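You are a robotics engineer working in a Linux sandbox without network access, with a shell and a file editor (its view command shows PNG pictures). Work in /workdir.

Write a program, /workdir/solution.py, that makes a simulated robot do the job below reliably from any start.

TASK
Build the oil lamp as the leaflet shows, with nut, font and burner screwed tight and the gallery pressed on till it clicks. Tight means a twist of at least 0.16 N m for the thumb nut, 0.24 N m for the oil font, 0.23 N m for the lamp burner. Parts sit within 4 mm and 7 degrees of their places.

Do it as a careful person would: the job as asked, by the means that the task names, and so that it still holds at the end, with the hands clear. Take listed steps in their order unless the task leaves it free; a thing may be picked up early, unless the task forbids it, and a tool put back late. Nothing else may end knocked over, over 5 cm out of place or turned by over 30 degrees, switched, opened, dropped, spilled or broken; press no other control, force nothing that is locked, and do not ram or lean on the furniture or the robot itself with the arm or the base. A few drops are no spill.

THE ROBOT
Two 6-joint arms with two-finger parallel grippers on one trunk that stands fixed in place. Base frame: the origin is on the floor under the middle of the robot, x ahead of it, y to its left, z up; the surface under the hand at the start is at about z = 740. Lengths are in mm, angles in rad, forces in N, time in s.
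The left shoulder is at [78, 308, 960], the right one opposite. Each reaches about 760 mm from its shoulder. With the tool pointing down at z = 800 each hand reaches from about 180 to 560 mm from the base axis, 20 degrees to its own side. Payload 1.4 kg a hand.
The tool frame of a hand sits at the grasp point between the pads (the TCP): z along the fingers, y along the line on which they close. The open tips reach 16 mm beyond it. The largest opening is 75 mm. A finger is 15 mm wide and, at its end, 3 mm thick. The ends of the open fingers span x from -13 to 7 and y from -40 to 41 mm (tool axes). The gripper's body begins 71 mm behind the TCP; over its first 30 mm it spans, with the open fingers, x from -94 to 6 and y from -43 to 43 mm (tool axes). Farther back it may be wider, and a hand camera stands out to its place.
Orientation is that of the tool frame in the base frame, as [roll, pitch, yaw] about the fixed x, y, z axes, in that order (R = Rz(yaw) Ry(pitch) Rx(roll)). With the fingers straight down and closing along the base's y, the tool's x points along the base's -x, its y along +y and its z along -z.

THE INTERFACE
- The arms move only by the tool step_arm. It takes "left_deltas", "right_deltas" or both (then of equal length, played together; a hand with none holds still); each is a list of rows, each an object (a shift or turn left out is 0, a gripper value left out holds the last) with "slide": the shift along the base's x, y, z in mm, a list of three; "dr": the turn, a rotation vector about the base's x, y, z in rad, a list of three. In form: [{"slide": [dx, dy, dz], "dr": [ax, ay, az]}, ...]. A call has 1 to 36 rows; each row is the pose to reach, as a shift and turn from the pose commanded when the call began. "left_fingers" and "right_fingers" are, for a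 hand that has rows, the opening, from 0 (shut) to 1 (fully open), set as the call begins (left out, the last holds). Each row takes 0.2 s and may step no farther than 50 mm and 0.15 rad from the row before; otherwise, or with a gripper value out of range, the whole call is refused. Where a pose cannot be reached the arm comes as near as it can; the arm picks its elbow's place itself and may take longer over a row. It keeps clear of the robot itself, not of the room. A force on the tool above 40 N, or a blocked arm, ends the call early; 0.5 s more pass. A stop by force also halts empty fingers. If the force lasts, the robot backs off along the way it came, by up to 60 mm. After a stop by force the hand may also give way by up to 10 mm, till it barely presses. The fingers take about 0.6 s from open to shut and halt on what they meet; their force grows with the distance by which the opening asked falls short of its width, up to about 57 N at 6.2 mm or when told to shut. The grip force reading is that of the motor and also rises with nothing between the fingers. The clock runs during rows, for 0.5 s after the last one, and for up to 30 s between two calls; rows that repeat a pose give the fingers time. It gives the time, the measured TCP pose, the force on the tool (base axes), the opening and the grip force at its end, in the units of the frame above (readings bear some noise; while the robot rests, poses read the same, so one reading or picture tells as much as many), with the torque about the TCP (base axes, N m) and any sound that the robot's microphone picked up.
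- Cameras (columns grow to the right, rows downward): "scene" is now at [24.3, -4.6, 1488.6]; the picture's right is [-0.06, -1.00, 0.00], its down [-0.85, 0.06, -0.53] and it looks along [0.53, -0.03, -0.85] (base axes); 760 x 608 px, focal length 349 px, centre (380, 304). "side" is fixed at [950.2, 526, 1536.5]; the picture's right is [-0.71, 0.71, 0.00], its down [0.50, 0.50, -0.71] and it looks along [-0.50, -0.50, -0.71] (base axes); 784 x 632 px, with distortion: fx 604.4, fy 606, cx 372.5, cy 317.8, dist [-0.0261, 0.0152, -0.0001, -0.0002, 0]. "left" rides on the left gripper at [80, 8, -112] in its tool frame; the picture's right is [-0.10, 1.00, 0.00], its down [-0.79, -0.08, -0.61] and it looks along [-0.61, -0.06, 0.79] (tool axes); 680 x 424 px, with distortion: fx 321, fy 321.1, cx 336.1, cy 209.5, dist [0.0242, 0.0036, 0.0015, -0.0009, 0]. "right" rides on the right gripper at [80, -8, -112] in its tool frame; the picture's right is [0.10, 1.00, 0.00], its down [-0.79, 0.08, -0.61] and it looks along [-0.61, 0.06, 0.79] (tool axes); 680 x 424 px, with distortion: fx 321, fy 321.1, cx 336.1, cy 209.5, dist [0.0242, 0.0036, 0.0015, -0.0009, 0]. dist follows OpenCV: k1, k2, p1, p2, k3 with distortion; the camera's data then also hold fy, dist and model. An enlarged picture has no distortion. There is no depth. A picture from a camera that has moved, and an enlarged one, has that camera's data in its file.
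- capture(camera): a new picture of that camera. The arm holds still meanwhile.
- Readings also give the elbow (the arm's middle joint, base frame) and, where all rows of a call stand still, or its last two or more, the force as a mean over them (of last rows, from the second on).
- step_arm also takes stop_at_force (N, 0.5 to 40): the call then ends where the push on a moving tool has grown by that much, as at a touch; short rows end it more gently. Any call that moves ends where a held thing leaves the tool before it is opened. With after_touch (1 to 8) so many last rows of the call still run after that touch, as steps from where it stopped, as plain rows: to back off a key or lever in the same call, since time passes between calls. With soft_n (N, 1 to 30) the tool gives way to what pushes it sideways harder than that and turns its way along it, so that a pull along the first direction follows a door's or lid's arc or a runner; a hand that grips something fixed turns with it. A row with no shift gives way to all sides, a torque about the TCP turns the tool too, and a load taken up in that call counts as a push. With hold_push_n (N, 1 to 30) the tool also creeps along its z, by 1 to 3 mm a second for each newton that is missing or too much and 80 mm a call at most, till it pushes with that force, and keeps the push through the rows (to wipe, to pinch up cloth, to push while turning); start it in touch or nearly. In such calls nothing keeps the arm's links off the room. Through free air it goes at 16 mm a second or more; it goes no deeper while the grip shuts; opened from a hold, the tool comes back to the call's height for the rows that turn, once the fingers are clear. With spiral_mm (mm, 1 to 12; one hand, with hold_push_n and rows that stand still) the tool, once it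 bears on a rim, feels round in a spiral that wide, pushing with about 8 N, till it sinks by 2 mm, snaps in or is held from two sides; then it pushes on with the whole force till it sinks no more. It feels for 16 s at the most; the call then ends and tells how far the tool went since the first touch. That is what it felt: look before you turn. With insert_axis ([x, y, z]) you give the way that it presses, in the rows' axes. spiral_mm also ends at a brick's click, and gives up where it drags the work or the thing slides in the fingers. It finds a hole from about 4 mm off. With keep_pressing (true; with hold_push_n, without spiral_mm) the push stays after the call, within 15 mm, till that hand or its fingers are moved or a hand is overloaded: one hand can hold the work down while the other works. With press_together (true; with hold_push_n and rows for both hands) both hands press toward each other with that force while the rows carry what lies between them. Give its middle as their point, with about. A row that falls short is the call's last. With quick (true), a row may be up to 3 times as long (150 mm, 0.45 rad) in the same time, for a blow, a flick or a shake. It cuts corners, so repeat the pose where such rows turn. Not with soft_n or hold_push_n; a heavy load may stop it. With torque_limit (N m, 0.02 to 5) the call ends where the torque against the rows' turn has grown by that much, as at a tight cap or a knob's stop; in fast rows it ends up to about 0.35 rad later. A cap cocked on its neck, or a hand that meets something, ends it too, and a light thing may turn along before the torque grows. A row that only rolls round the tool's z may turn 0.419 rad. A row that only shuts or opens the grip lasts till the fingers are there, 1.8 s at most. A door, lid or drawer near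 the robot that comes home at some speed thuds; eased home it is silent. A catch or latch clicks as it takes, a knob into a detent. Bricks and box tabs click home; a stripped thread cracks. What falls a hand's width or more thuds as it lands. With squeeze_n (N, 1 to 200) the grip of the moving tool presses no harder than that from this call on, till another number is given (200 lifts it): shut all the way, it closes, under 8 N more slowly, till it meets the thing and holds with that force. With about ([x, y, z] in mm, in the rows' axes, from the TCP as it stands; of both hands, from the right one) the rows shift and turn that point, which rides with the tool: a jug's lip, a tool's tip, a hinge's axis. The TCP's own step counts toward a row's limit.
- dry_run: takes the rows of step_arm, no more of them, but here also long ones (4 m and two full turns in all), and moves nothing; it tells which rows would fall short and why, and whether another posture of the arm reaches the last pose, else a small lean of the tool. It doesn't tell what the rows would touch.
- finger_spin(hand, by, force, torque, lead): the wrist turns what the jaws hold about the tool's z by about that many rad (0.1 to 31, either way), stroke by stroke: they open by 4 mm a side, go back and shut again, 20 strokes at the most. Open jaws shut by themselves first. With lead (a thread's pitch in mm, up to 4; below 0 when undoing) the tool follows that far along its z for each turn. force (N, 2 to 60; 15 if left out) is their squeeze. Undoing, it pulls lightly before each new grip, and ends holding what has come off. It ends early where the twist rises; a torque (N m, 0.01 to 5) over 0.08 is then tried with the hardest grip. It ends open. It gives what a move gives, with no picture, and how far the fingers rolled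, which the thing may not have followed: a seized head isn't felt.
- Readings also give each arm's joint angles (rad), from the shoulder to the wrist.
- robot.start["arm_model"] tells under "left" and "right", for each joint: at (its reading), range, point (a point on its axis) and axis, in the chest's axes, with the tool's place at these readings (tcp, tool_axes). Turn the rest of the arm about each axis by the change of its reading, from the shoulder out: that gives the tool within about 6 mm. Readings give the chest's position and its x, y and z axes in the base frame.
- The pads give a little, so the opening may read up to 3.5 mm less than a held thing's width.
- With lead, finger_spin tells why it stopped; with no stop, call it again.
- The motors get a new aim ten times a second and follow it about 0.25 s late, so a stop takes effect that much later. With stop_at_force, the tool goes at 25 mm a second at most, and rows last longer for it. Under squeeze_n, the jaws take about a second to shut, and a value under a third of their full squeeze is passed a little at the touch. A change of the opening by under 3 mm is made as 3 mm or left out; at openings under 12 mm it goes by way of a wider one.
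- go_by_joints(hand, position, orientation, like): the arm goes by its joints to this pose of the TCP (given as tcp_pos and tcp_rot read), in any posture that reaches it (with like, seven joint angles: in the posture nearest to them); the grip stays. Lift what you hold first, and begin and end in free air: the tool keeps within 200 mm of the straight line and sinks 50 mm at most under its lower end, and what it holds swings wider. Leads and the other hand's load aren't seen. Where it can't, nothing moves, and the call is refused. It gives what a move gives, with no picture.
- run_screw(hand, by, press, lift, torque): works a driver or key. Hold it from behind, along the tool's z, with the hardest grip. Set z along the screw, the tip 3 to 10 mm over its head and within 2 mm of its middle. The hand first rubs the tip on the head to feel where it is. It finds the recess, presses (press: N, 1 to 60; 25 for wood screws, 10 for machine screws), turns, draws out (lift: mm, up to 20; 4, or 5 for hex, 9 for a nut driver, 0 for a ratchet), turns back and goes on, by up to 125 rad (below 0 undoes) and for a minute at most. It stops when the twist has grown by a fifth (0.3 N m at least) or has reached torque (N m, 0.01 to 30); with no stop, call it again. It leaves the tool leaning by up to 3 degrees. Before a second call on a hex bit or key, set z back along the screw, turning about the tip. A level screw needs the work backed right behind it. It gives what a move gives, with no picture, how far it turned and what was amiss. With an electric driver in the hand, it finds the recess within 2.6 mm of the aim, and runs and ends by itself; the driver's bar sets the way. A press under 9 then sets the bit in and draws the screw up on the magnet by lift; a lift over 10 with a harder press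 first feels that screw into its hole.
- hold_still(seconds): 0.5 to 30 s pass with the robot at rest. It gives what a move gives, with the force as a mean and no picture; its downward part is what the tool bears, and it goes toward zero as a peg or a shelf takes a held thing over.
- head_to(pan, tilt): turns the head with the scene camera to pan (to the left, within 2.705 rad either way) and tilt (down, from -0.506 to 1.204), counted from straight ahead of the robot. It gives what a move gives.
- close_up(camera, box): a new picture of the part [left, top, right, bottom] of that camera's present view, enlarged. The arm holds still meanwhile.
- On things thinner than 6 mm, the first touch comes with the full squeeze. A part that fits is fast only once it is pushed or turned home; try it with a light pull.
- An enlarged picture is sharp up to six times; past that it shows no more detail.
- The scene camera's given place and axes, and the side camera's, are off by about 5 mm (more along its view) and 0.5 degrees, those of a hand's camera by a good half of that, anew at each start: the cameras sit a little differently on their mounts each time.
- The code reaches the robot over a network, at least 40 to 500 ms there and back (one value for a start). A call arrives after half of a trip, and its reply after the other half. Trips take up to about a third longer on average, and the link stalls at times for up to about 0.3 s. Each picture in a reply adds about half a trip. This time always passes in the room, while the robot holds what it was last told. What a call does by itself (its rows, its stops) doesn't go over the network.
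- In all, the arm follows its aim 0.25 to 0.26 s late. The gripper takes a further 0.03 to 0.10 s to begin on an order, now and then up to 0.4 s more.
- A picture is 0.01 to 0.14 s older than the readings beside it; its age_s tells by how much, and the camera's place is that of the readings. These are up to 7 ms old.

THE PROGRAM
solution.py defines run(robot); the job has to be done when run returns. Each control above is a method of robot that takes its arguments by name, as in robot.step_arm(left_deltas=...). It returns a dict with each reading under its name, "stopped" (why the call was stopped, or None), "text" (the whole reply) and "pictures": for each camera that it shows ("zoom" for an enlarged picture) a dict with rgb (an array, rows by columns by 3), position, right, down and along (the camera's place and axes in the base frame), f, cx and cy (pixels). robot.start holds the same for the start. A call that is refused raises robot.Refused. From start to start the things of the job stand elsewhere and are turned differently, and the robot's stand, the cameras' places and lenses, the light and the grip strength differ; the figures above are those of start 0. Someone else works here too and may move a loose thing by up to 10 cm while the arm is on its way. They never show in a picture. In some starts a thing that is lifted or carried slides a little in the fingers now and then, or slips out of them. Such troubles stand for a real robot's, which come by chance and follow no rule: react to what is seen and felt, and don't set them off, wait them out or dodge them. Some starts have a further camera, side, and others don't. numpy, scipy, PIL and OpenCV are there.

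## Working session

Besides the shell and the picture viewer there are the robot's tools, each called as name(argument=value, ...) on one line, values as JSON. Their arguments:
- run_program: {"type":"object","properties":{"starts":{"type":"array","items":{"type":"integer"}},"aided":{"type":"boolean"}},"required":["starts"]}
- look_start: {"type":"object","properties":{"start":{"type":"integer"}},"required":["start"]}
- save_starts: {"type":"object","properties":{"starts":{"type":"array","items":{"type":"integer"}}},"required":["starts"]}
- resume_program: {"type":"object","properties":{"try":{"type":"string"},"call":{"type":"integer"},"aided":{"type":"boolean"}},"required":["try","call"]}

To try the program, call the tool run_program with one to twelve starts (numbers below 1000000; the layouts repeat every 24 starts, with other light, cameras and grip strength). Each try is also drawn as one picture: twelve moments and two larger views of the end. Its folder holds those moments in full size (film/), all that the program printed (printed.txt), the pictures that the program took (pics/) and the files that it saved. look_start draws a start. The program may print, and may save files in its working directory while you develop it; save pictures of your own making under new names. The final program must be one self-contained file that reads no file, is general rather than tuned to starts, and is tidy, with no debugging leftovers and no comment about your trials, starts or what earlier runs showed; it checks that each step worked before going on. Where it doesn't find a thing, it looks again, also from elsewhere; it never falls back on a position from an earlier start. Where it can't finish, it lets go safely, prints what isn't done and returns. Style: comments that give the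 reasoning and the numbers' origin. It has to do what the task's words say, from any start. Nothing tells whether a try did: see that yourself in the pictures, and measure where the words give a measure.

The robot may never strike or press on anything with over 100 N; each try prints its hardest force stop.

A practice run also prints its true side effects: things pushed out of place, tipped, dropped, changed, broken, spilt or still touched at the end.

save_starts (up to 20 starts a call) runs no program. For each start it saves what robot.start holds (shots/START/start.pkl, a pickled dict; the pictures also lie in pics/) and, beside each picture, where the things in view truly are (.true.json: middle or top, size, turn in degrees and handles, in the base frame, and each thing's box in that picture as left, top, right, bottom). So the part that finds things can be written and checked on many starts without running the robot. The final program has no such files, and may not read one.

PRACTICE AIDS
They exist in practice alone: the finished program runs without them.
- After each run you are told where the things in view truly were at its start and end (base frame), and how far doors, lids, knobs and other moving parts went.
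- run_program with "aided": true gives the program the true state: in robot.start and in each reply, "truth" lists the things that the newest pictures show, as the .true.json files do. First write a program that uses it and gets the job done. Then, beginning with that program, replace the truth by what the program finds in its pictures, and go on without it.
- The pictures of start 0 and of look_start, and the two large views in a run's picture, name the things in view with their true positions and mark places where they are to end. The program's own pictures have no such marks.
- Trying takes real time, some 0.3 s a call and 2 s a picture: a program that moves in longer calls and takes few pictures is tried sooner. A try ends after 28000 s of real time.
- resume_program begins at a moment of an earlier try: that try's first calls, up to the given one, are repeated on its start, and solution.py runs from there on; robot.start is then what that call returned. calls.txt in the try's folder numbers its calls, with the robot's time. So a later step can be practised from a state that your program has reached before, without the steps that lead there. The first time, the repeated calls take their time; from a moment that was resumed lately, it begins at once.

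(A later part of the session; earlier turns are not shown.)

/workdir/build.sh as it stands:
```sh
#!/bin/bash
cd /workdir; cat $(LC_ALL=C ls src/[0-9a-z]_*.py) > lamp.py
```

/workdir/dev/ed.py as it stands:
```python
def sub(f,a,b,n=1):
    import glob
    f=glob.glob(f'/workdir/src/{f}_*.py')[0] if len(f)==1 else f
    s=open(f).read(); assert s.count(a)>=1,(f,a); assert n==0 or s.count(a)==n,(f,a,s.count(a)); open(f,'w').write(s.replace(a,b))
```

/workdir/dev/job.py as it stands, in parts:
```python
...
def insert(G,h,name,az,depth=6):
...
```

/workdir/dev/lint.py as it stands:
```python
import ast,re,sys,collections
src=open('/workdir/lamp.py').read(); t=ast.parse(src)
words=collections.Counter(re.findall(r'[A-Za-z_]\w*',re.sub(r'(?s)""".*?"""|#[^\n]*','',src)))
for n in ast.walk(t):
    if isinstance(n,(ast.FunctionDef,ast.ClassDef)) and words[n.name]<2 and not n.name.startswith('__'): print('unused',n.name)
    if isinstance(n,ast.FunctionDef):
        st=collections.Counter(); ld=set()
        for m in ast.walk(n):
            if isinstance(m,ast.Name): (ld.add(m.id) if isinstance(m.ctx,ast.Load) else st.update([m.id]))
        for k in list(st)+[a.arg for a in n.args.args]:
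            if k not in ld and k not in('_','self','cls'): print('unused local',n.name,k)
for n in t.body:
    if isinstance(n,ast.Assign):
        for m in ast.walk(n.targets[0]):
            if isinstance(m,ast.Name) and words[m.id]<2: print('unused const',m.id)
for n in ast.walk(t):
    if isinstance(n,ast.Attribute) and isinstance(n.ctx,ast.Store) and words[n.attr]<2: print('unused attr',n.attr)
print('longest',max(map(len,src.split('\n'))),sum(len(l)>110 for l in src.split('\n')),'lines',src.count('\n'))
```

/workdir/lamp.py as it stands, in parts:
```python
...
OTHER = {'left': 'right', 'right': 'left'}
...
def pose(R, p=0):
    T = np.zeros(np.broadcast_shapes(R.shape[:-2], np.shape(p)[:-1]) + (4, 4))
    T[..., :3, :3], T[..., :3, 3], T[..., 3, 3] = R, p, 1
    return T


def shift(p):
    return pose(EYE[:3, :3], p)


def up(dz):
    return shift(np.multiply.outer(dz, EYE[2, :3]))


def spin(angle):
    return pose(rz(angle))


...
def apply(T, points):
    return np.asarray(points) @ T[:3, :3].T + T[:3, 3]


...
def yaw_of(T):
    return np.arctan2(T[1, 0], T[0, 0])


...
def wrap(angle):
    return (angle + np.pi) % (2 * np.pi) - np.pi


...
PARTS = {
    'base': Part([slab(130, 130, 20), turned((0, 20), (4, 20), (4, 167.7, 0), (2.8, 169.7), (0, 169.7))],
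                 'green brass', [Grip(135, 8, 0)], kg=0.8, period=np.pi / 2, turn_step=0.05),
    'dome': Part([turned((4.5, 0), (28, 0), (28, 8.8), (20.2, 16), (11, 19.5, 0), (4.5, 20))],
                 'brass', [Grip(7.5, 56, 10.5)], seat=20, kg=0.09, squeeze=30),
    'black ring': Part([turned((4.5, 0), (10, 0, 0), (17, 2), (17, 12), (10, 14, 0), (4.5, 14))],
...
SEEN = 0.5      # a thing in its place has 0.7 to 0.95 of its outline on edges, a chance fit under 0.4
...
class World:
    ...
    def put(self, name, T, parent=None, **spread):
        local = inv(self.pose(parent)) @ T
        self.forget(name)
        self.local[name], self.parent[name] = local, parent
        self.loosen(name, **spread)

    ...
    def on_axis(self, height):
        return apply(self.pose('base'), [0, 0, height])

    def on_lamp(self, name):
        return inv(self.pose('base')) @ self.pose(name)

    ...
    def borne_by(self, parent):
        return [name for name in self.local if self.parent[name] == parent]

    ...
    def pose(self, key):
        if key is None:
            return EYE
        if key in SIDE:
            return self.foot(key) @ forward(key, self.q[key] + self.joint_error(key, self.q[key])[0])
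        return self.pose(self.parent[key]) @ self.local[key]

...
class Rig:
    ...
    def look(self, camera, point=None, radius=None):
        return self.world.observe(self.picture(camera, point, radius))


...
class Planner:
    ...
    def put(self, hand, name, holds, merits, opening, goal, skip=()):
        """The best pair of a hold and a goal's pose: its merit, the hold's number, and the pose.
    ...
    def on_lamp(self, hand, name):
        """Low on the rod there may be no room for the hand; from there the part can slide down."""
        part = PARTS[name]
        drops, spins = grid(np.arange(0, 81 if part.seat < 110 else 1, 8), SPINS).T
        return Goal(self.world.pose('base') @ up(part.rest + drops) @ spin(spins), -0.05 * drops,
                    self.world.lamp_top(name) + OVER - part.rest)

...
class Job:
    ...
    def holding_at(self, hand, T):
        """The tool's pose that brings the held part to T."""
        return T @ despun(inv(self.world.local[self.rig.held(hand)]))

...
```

```bash
cd /workdir/dev; python - <<'E'
from ed import sub
sub('a','''        must the lamp."""
        radius = 45 + 0.8 * PARTS[name].radius
        results = [self.rig.look(camera, self.world.on_axis(height), radius) for camera in (OTHER[hand], hand)]
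        shown = {key for shares in results for key, share in shares.items() if share > SEEN}
        if name not in shown or not (shown - {name}) & {'base', *self.world.borne_by('base')}:
''','''        must the lamp; if the close pictures hold only its faint glass, then in a wide one."""
        def shown(camera, *where):
            return {key for key, share in self.rig.look(camera, *where).items() if share > SEEN}

        where = self.world.on_axis(height), 45 + 0.8 * PARTS[name].radius
        close = shown(OTHER[hand], *where) | shown(hand, *where)
        lamp = {'base', *self.world.borne_by('base')} - {name}
        if name not in close or not (lamp & close or lamp & shown(OTHER[hand])):
''')
sub('a','''    def put_on(self, hand, name):
''','''    def centre(self, name):
        """How far off the lamp's axis a part has to go on. The shade has 2 mm of play in the holder,
        more than the crown has in the shade's neck, so the crown follows the neck."""
        if name != 'crown':
            return np.zeros(3)
        return apply(self.world.local['shade'], [0, 0, PARTS['shade'].height]) * [1, 1, 0]

    def put_on(self, hand, name):
''')
sub('a','''        def at(height):
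            return self.holding_at(hand, world.pose('base') @ up(height) @ spin(yaw_of(goal)))
''','''        def target(height, turn):
            return world.pose('base') @ shift(self.centre(name)) @ up(height) @ spin(turn)

        def at(height):
            return self.holding_at(hand, target(height, yaw_of(goal)))
''')
sub('a','''            place = world.on_lamp(name)[:3, 3]
''','''            place = world.on_lamp(name)[:3, 3] - self.centre(name)
''')
sub('a','''        world.put(name, world.pose('base') @ up(part.rest) @ spin(yaw_of(world.on_lamp(name))), 'base',
                  tilt=0.02, turn=0.05, side=0.5, axial=2.5)
''','''        world.put(name, target(part.rest, yaw_of(world.on_lamp(name))), 'base',
                  tilt=0.02, turn=0.05, side=0.5, axial=2.5)
''')
sub('a','''        T, slack = self.world.on_lamp(name), 8 if PARTS[name].glass else 3
''','''        T, slack = shift(-self.centre(name)) @ self.world.on_lamp(name), 8 if PARTS[name].glass else 3
''')
E
cd /workdir; ./build.sh; python dev/lint.py; diff dev/lamp_037.py lamp.py | head -70
python - <<'E'
import glob,re,collections
tries=collections.defaultdict(list); low=collections.defaultdict(list)
for f in sorted(glob.glob('/workdir/runs/036_start*/log.txt')):
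    n=0
    for l in open(f):
        if 'LOOK' in l and 'put_on/look_twice' in l: n+=1
        m=re.search('==== DONE (.*) cpu',l)
        if m: tries[m[1]].append(n//2); n=0
for k,v in tries.items(): print(k,v)
E
```

```text
unused local edges eye
unused local on_lamp hand
unused local on_site hand
unused local on_site name
unused local right_below hand
longest 120 33 lines 2654
2332,2336c2332,2339
<         must the lamp."""
<         radius = 45 + 0.8 * PARTS[name].radius
<         results = [self.rig.look(camera, self.world.on_axis(height), radius) for camera in (OTHER[hand], hand)]
<         shown = {key for shares in results for key, share in shares.items() if share > SEEN}
<         if name not in shown or not (shown - {name}) & {'base', *self.world.borne_by('base')}:
---
>         must the lamp; if the close pictures hold only its faint glass, then in a wide one."""
>         def shown(camera, *where):
>             return {key for key, share in self.rig.look(camera, *where).items() if share > SEEN}
> 
>         where = self.world.on_axis(height), 45 + 0.8 * PARTS[name].radius
>         close = shown(OTHER[hand], *where) | shown(hand, *where)
>         lamp = {'base', *self.world.borne_by('base')} - {name}
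>         if name not in close or not (lamp & close or lamp & shown(OTHER[hand])):
2351a2355,2361
>     def centre(self, name):
>         """How far off the lamp's axis a part has to go on. The shade has 2 mm of play in the holder,
>         more than the crown has in the shade's neck, so the crown follows the neck."""
>         if name != 'crown':
>             return np.zeros(3)
>         return apply(self.world.local['shade'], [0, 0, PARTS['shade'].height]) * [1, 1, 0]
> 
2356a2367,2369
>         def target(height, turn):
>             return world.pose('base') @ shift(self.centre(name)) @ up(height) @ spin(turn)
> 
2358c2371
<             return self.holding_at(hand, world.pose('base') @ up(height) @ spin(yaw_of(goal)))
---
>             return self.holding_at(hand, target(height, yaw_of(goal)))
2381c2394
<             place = world.on_lamp(name)[:3, 3]
---
>             place = world.on_lamp(name)[:3, 3] - self.centre(name)
2389c2402
<         world.put(name, world.pose('base') @ up(part.rest) @ spin(yaw_of(world.on_lamp(name))), 'base',
---
>         world.put(name, target(part.rest, yaw_of(world.on_lamp(name))), 'base',
2433c2446
<         T, slack = self.world.on_lamp(name), 8 if PARTS[name].glass else 3
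---
>         T, slack = shift(-self.centre(name)) @ self.world.on_lamp(name), 8 if PARTS[name].glass else 3
begin [0, 0, 0, 0, 0, 0, 0, 0, 0, 0, 0, 0]
prepare [0, 0, 0, 0, 0, 0, 0, 0, 0, 0, 0, 0]
site_base [0, 0, 0, 0, 0, 0, 0, 0, 0, 0, 0, 0]
dome [2, 2, 2, 2, 2, 2, 2, 2, 2, 2, 3, 2]
black ring [2, 2, 2, 2, 2, 2, 2, 2, 2, 2, 2, 2]
stem [2, 2, 2, 2, 2, 2, 2, 2, 3, 2, 2, 2]
brass ring [2, 2, 2, 2, 2, 2, 2, 2, 2, 3, 2, 2]
bead [2, 2, 2, 2, 2, 2, 2, 2, 2, 2, 2, 2]
cup [2, 2, 2, 2, 2, 2, 2, 2, 2, 2, 2, 2]
nut [2, 2, 2, 2, 2, 2, 2, 2, 2, 2, 2, 2]
font [2, 2, 4, 2, 2, 2, 2, 3, 2, 3, 2, 2]
holder [2, 2, 2, 2, 2, 2, 2, 2, 2, 2, 2, 2]
burner [2, 2, 2, 2, 2, 2, 2, 2, 2, 2, 2, 2]
wick [2, 2, 2, 2, 2, 2, 2, 2, 2, 2, 2, 2]
gallery [2, 2, 2, 2, 2, 2, 2, 2, 2, 2, 2, 2]
spreader [2, 2, 2, 2, 2, 2, 2, 2, 2, 2, 2, 2]
chimney [1, 1, 1, 1, 1, 1, 1, 1, 1, 1, 1, 1]
shade [1, 1, 1, 1, 1, 1, 1, 1, 1, 1, 1, 1]
crown [1, 1, 2, 1, 1, 1, 1, 1, 1, 1, 1, 1]
finish [0, 0, 0, 0, 0, 0, 0, 0, 0, 0, 0, 0]
```

```bash
cd /workdir/dev; timeout 500 python fake.py 9 2>&1 | tail -3; cd /workdir; cp lamp.py dev/lamp_043.py; cat > solution.py <<'E'
import sys; sys.path.insert(0,'/workdir/dev'); import wrap
def run(robot): wrap.go(robot)
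E
df -h /workdir | tail -1
```

```text
9 ok [] cpu 11 robot 1733s pics 325 strokes 0 site [419.83  30.14] dome/l26 stem/l26 burne/r26 sprea/l26 base/l62 dome/l26 black/r32 stem/l26 brass/l26 bead/l26 cup/r26 nut/l32 [l5 4.0] font/l26 [l30 2.5] holde/r32 burne/r26 [l25 2.3] wick/l26 galle/r32 sprea/l26 chimn/l38 shade/l50 crown/r56 ['HIT holder -1.2 release/put_on/add', 'HIT holder -1.4 glide/lower/put_on']
/dev/vda        252G  7.2G   74G   9% /
```

```bash
cd /workdir/dev; grep -n "HIT" -B12 fake.py | head -50; head -8 fake.py; cp ../lamp.py /tmp/new.py; cp lamp_037.py ../lamp.py; timeout 500 python fake.py 9 2>&1 | tail -1 | sed 's/.*crown/crown/'; cp /tmp/new.py ../lamp.py; cmp ../lamp.py lamp_043.py && echo restored
```

```text
21-        for n in T: W.put(n,T[n])
22-        W.observe=lambda view,names=None,least=1:{n:0.9 for n in W.local}
23-    def picture(s,*a): s.pics+=1
24-    def follow(s,hand,path,push=0.,point=None,opening=None,squeeze_n=None):
25-        W=s.world
26-        if opening is not None: W.width[hand]=s.gripw if opening==0 else min(75,opening)
27-        path=np.array(path); s.t+=0.2*len(path)+1
28-        if not in_range(path,0.0).all(): s.notes.append('RANGE '+s.step)
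29-        if np.max(push)>15: s.clicked=True
30-        if np.abs(np.diff(np.vstack([W.q[hand],path]),axis=0)).max()>0.45: s.notes.append('JUMP '+s.step)
31-        near=[n for n in W.local if W.parent[n]!=hand and (n==s.step or n==s.target)]+(['wick','burner'] if s.step=='gallery' else [])
32-        g=s.space(hand,near).clearance(path,hand_balls(W,hand,W.width[hand]),5,True).min()
33:        if g<-1: s.notes.append(f'HIT {s.step} {g:.1f} {sys._getframe(1).f_code.co_name}/{sys._getframe(2).f_code.co_name}/{sys._getframe(3).f_code.co_name}')
"""planning dry runs: perfect sight, perfect arms"""
from h import *
import lamp,types
LAY=pickle.load(open('/workdir/dev/layouts.pkl','rb'))
def shuffled(st,seed):
    T,tT,half=LAY[st]; T=dict(T); rng=np.random.default_rng(seed); pool=np.array([LAY[k][0][n][:2,3] for k in LAY for n in LAY[k][0] if n not in('leaflet','base')])
    tb=Table.__new__(Table); tb.T,tb.half=tT,half; done=['base','leaflet']
    for n in sorted([n for n in T if n not in done],key=lambda n:-PARTS[n].radius):
crown/r56 ['HIT holder -1.2 release/put_on/add', 'HIT holder -1.4 glide/lower/put_on']
restored
```

```bash
cd /workdir; ls; cat solution.py; md5sum lamp.py dev/lamp_037.py dev/lamp_043.py; cat dev/wrap.py
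```

```text
build.sh
dev
lamp.py
pics
runs
shots
solution.py
src
start0
import sys; sys.path.insert(0,'/workdir/dev'); import wrap
def run(robot): wrap.go(robot)
23c9ef760e4b77ae90a828ae658a2b9f  lamp.py
f92b10d0121108c43cd3830e74f75b49  dev/lamp_037.py
23c9ef760e4b77ae90a828ae658a2b9f  dev/lamp_043.py
"""dev wrapper round lamp.py: logs, snapshots, checkpoints"""
import os; os.environ['OPENBLAS_NUM_THREADS']='1'
import sys,pickle,copy,traceback,time,importlib.util,shutil
shutil.copy('/workdir/lamp.py','lamp_used.py')
spec=importlib.util.spec_from_file_location('lamp','lamp_used.py'); lamp=importlib.util.module_from_spec(spec); sys.modules['lamp']=lamp; spec.loader.exec_module(lamp)
from lamp import *
np.set_printoptions(precision=1,suppress=True,linewidth=200); cv2.setNumThreads(1)
NAME={'lamp base':'base','foot dome':'dome','black ring':'black ring','lamp stem':'stem','brass ring':'brass ring','glass bead':'bead','brass cup':'cup','shade holder':'holder','round wick':'wick','flame spreader':'spreader','glass chimney':'chimney','lamp shade':'shade','shade crown':'crown','thumb nut':'nut','oil font':'font','lamp burner':'burner'}
class S: calls=0; pics=0; truth={}; t=0; job=None; stop=None; hook=None; cpu=0
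LOG=open('log.txt','w'); SNAP=open('snaps.pkl','wb')
def log(*a): print(f'{S.calls:4d} {S.t:5.0f}',*a,file=LOG,flush=True)
def where(skip=2):
    return '/'.join(f.name for f in traceback.extract_stack()[:-skip] if 'lamp_used' in f.filename and f.name not in('attempt','build','run','<listcomp>','<lambda>'))
class Spy:
    def __init__(s,robot): s.r=robot; s.start=robot.start; s.Refused=robot.Refused
    def __getattr__(s,k):
        def f(**kw):
            S.calls+=1; r=getattr(s.r,k)(**kw); S.t=r.get('time_s',S.t); S.pics+=len(r.get('pictures') or {})
            for t in r.get('truth',[]): S.truth[NAME.get(t['name'],t['name'])]=t
            if k=='step_arm':
                h='left' if 'left_deltas' in kw else 'right'; extra=[l for l in r['text'].split('\n') if l and not l.startswith(('left_','right_','time','chest','head','left joints','right joints','truth'))]
                log('  mv',h[0],len(kw[h+'_deltas']),where(),'F',np.array(r[h+'_force']),'Mz',r[h+'_ft_torque'][2],'w',r[h+'_grip_width'],r[h+'_grasp_force'],*extra)
            return r
        return f
def terr(W,n):
    t=S.truth.get(n)
    if t is None or n not in W.local: return ''
    return f"err {W.middle(n)-t['centre']} tilt {tilt_of(W.pose(n))/DEG:.1f}/{t['tilt']}"
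def light(W):
    c=copy.copy(W); c.P=W.P.astype(np.float32)
    for k in('error','local','parent','q','width','play'): setattr(c,k,copy.deepcopy(getattr(W,k)))
    return c
def patch(cls,name):
    def deco(f):
        old=getattr(cls,name); setattr(cls,name,lambda *a,**k:f(old,*a,**k))
    return deco
@patch(Rig,'picture')
def _(old,s,*a,**k):
    v=old(s,*a,**k); v.number=S.calls; return v
@patch(World,'observe')
def _(old,W,view,names=None,least=1):
    b=light(W); r=old(W,view,names,least); w=where(); a=light(W); a.P=None
    pickle.dump(dict(n=S.calls,pic=view.number,cam=view.camera,tag=w,W=b,after=a,names=names,shares=r,truth=dict(S.truth)),SNAP); SNAP.flush()
    d={n:W.middle(n)-b.middle(n) for n in r}
    log(f'LOOK#{view.number}',view.camera,w,' '.join(f'{n[:5]}:{x:.2f}' for n,x in r.items()),'| max move',max([(round(float(norm(x)),1),n) for n,x in d.items()],default=''),*[f'| {n} {np.round(W.on_lamp(n)[:3,3],1)} {W.on_lamp(n)[:2,2]/DEG}' for n in r if W.parent[n] in SIDE and n!='base' and norm(W.on_lamp(n)[:2,3])<30])
    return r
@patch(Job,'pick')
def _(old,J,n,plan):
    H=despun(plan.hold); log('PICK',n,plan.hand,f'tilt {np.arctan2(H[0,2],-H[2,2])/DEG:.0f} merit {plan.merit:.1f} rise {plan.rise:.0f}',J.world.pose(n)[:3,3],terr(J.world,n)); old(J,n,plan)
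    log('HELD',n,(J.world.local[n]@plan.hold)[:3,3],rotvec((J.world.local[n]@plan.hold)[:3,:3])/DEG,terr(J.world,n))
@patch(Rig,'settle')
def _(old,R,h,T,point,within,tries=6):
    c=S.calls; old(R,h,T,point,within,tries); log('  settled',S.calls-c,apply(T,point)-apply(R.world.pose(h),point),'bias',R.bias[h]*1e3)
@patch(Job,'turn')
def _(old,J,h,n,*a):
    a0=azimuth_of(J.world.pose(h)); k=len(J.felt); r=old(J,h,n,*a); t=S.truth.get(n,{}); b=S.truth.get('base',{})
    log('TURN',n,r,np.round(np.array(J.felt[k:])*100).astype(int),f'med {np.median(J.felt[:30]):.2f}',f'{(a0-azimuth_of(J.world.pose(h))+.5)%(2*np.pi)-.5:.2f} z {J.world.local[n][2,3]:.1f} yaw {yaw_of(J.world.pose(n))/DEG:.0f} true',t.get('foot_top_z'),t.get('yaw'),'base',b.get('centre'),b.get('yaw'),b.get('tilt')); return r
@patch(Job,'inspect')
def _(old,J,h,n):
    old(J,h,n); T=J.world.on_lamp(n); log('SITS',n,T[:3,3]-[0,0,PARTS[n].seat],T[:2,2]/DEG,terr(J.world,n),'base',terr(J.world,'base'))
@patch(Job,'attempt')
def _(old,J,step,*a):
    r=old(J,step,*a); tag=a[0] if a else step.__name__; log('==== DONE' if r else '==== FAILED',tag,f'cpu {time.process_time():.0f}')
    robot,J.rig.robot=J.rig.robot,None; rep=J.rig.reply; J.rig.reply={k:v for k,v in rep.items() if k!='pictures'}
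    lens=J.rig.lens; J.rig.lens={c:View(v.camera,v.stated,v.f,v.c,v.rgb[...,:0]) for c,v in lens.items()}
    pickle.dump((J,S.calls),open(f'cp_{tag}.pkl','wb')); J.rig.robot=robot
    if tag==S.stop: raise SystemExit
    return r
import fcntl,gc,resource
START=int(os.getcwd().split('start')[-1].split('_')[0]) if 'start' in os.getcwd() else 0
RNG=np.random.default_rng(START); DROPS={}
if START>=1008: DROPS={n:int(RNG.integers(2)) for k,n in enumerate(ORDER) if RNG.random()<(0.25 if k<6 else 0.45)}
log('DROPS',DROPS)
@patch(Rig,'follow')
def _(old,R,h,path,*a,**k):
    n=R.held(h); w=where()
    if n in DROPS and 'put_on' in w and 'travel' in w:
        if DROPS[n] and 'bring_near' in w: return old(R,h,path,*a,**k)
        del DROPS[n]; j=int(RNG.uniform(0.1,1)*(len(path)-1))+1; old(R,h,path[:j]); T=R.world.on_lamp(n)[:3,3]
        old(R,h,(list(path[j:j+2])+[path[min(j+1,len(path)-1)]]*2),opening=R.world.width[h]+20); R.world.lose(n); R.call('hold_still',seconds=1)
        raise Trouble(f'FORCED drop of {n} at {T}')
    return old(R,h,path,*a,**k)
_find=lamp.find
def find_(world,table,views,names,*a,**k):
    f=None
    if len(views)>2 and names:
        f=open(f'/tmp/slot{START%3}','w'); fcntl.flock(f,fcntl.LOCK_EX)
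    try: r=_find(world,table,views,names,*a,**k)
    finally:
        if f:
            for v in views: v.smaller={}; v.__dict__.pop('edge_maps',None); v.__dict__.pop('gradient',None)
            f.close()
    if names and len(names)<10: log('FIND',where(),names,{n:(round(float(q),2),terr(world,n)) for n,q in r.items()})
    return r
lamp.find=find_
@patch(Search,'guesses')
def _(old,s,n,point,within):
    t=time.process_time(); r=old(s,n,point,within); log(f'GUESS#{s.view.number}',n,where(),point,f'cpu {time.process_time()-t:.0f}',[(round(float(q),2),int(tilt_of(T)/DEG),f) for q,T,f in r[:6]],'true',S.truth.get(n,{}).get('centre'),S.truth.get(n,{}).get('tilt')); 
    W=light(s.world); pickle.dump(dict(n=S.calls,pic=s.view.number,cam=s.view.camera,tag=where()+'/guess',W=W,after=W,names=[n],shares={},truth=dict(S.truth),point=point),SNAP); return r
@patch(Search,'confirm')
def _(old,s,n,T,floor,ray):
    r=old(s,n,T,floor,ray); log(f'  confirm#{s.view.number} {r[0]:.2f} tilt {tilt_of(T)/DEG:.0f}>{tilt_of(r[1])/DEG:.0f}',floor,apply(r[1],PARTS[n].middle)); return r
@patch(Scout,'examine')
def _(old,s,n,point):
    r=old(s,n,point); log('EXAMINED',n,r,terr(s.world,n),S.truth.get(n,{}).get('centre')); return r
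def say(*a):
    if a[0].startswith('Trouble'):
        w='/'.join(f.name for f in traceback.extract_tb(sys.exc_info()[2])[1:] if 'lamp_used' in f.filename); print(S.calls,*a,'@',w); log('!!!!',*a,'@',w)
    elif not a[0].endswith('is on.'): print(*a)
lamp.print=say
def go(robot,stop=None,resume=None):
    S.stop=stop
    try:
        if resume is None: return lamp.run(Spy(robot))
        J,S.calls=pickle.load(open(resume,'rb')); J.rig.robot=Spy(robot); J.rig.note(robot.start); tag=resume.split('cp_')[1][:-4]
        for h in SIDE: J.rig.take_over(h)
        if tag=='prepare': J.attempt(J.site_base)
        for n in ORDER[ORDER.index(tag)+1 if tag in ORDER else 0:]:
            if not J.attempt(J.add,n): break
            J.done.append(n)
        J.attempt(J.finish)
    except SystemExit: pass
    finally: print('calls',S.calls,'t',S.t,'MB',resource.getrusage(0).ru_maxrss//1000)
```

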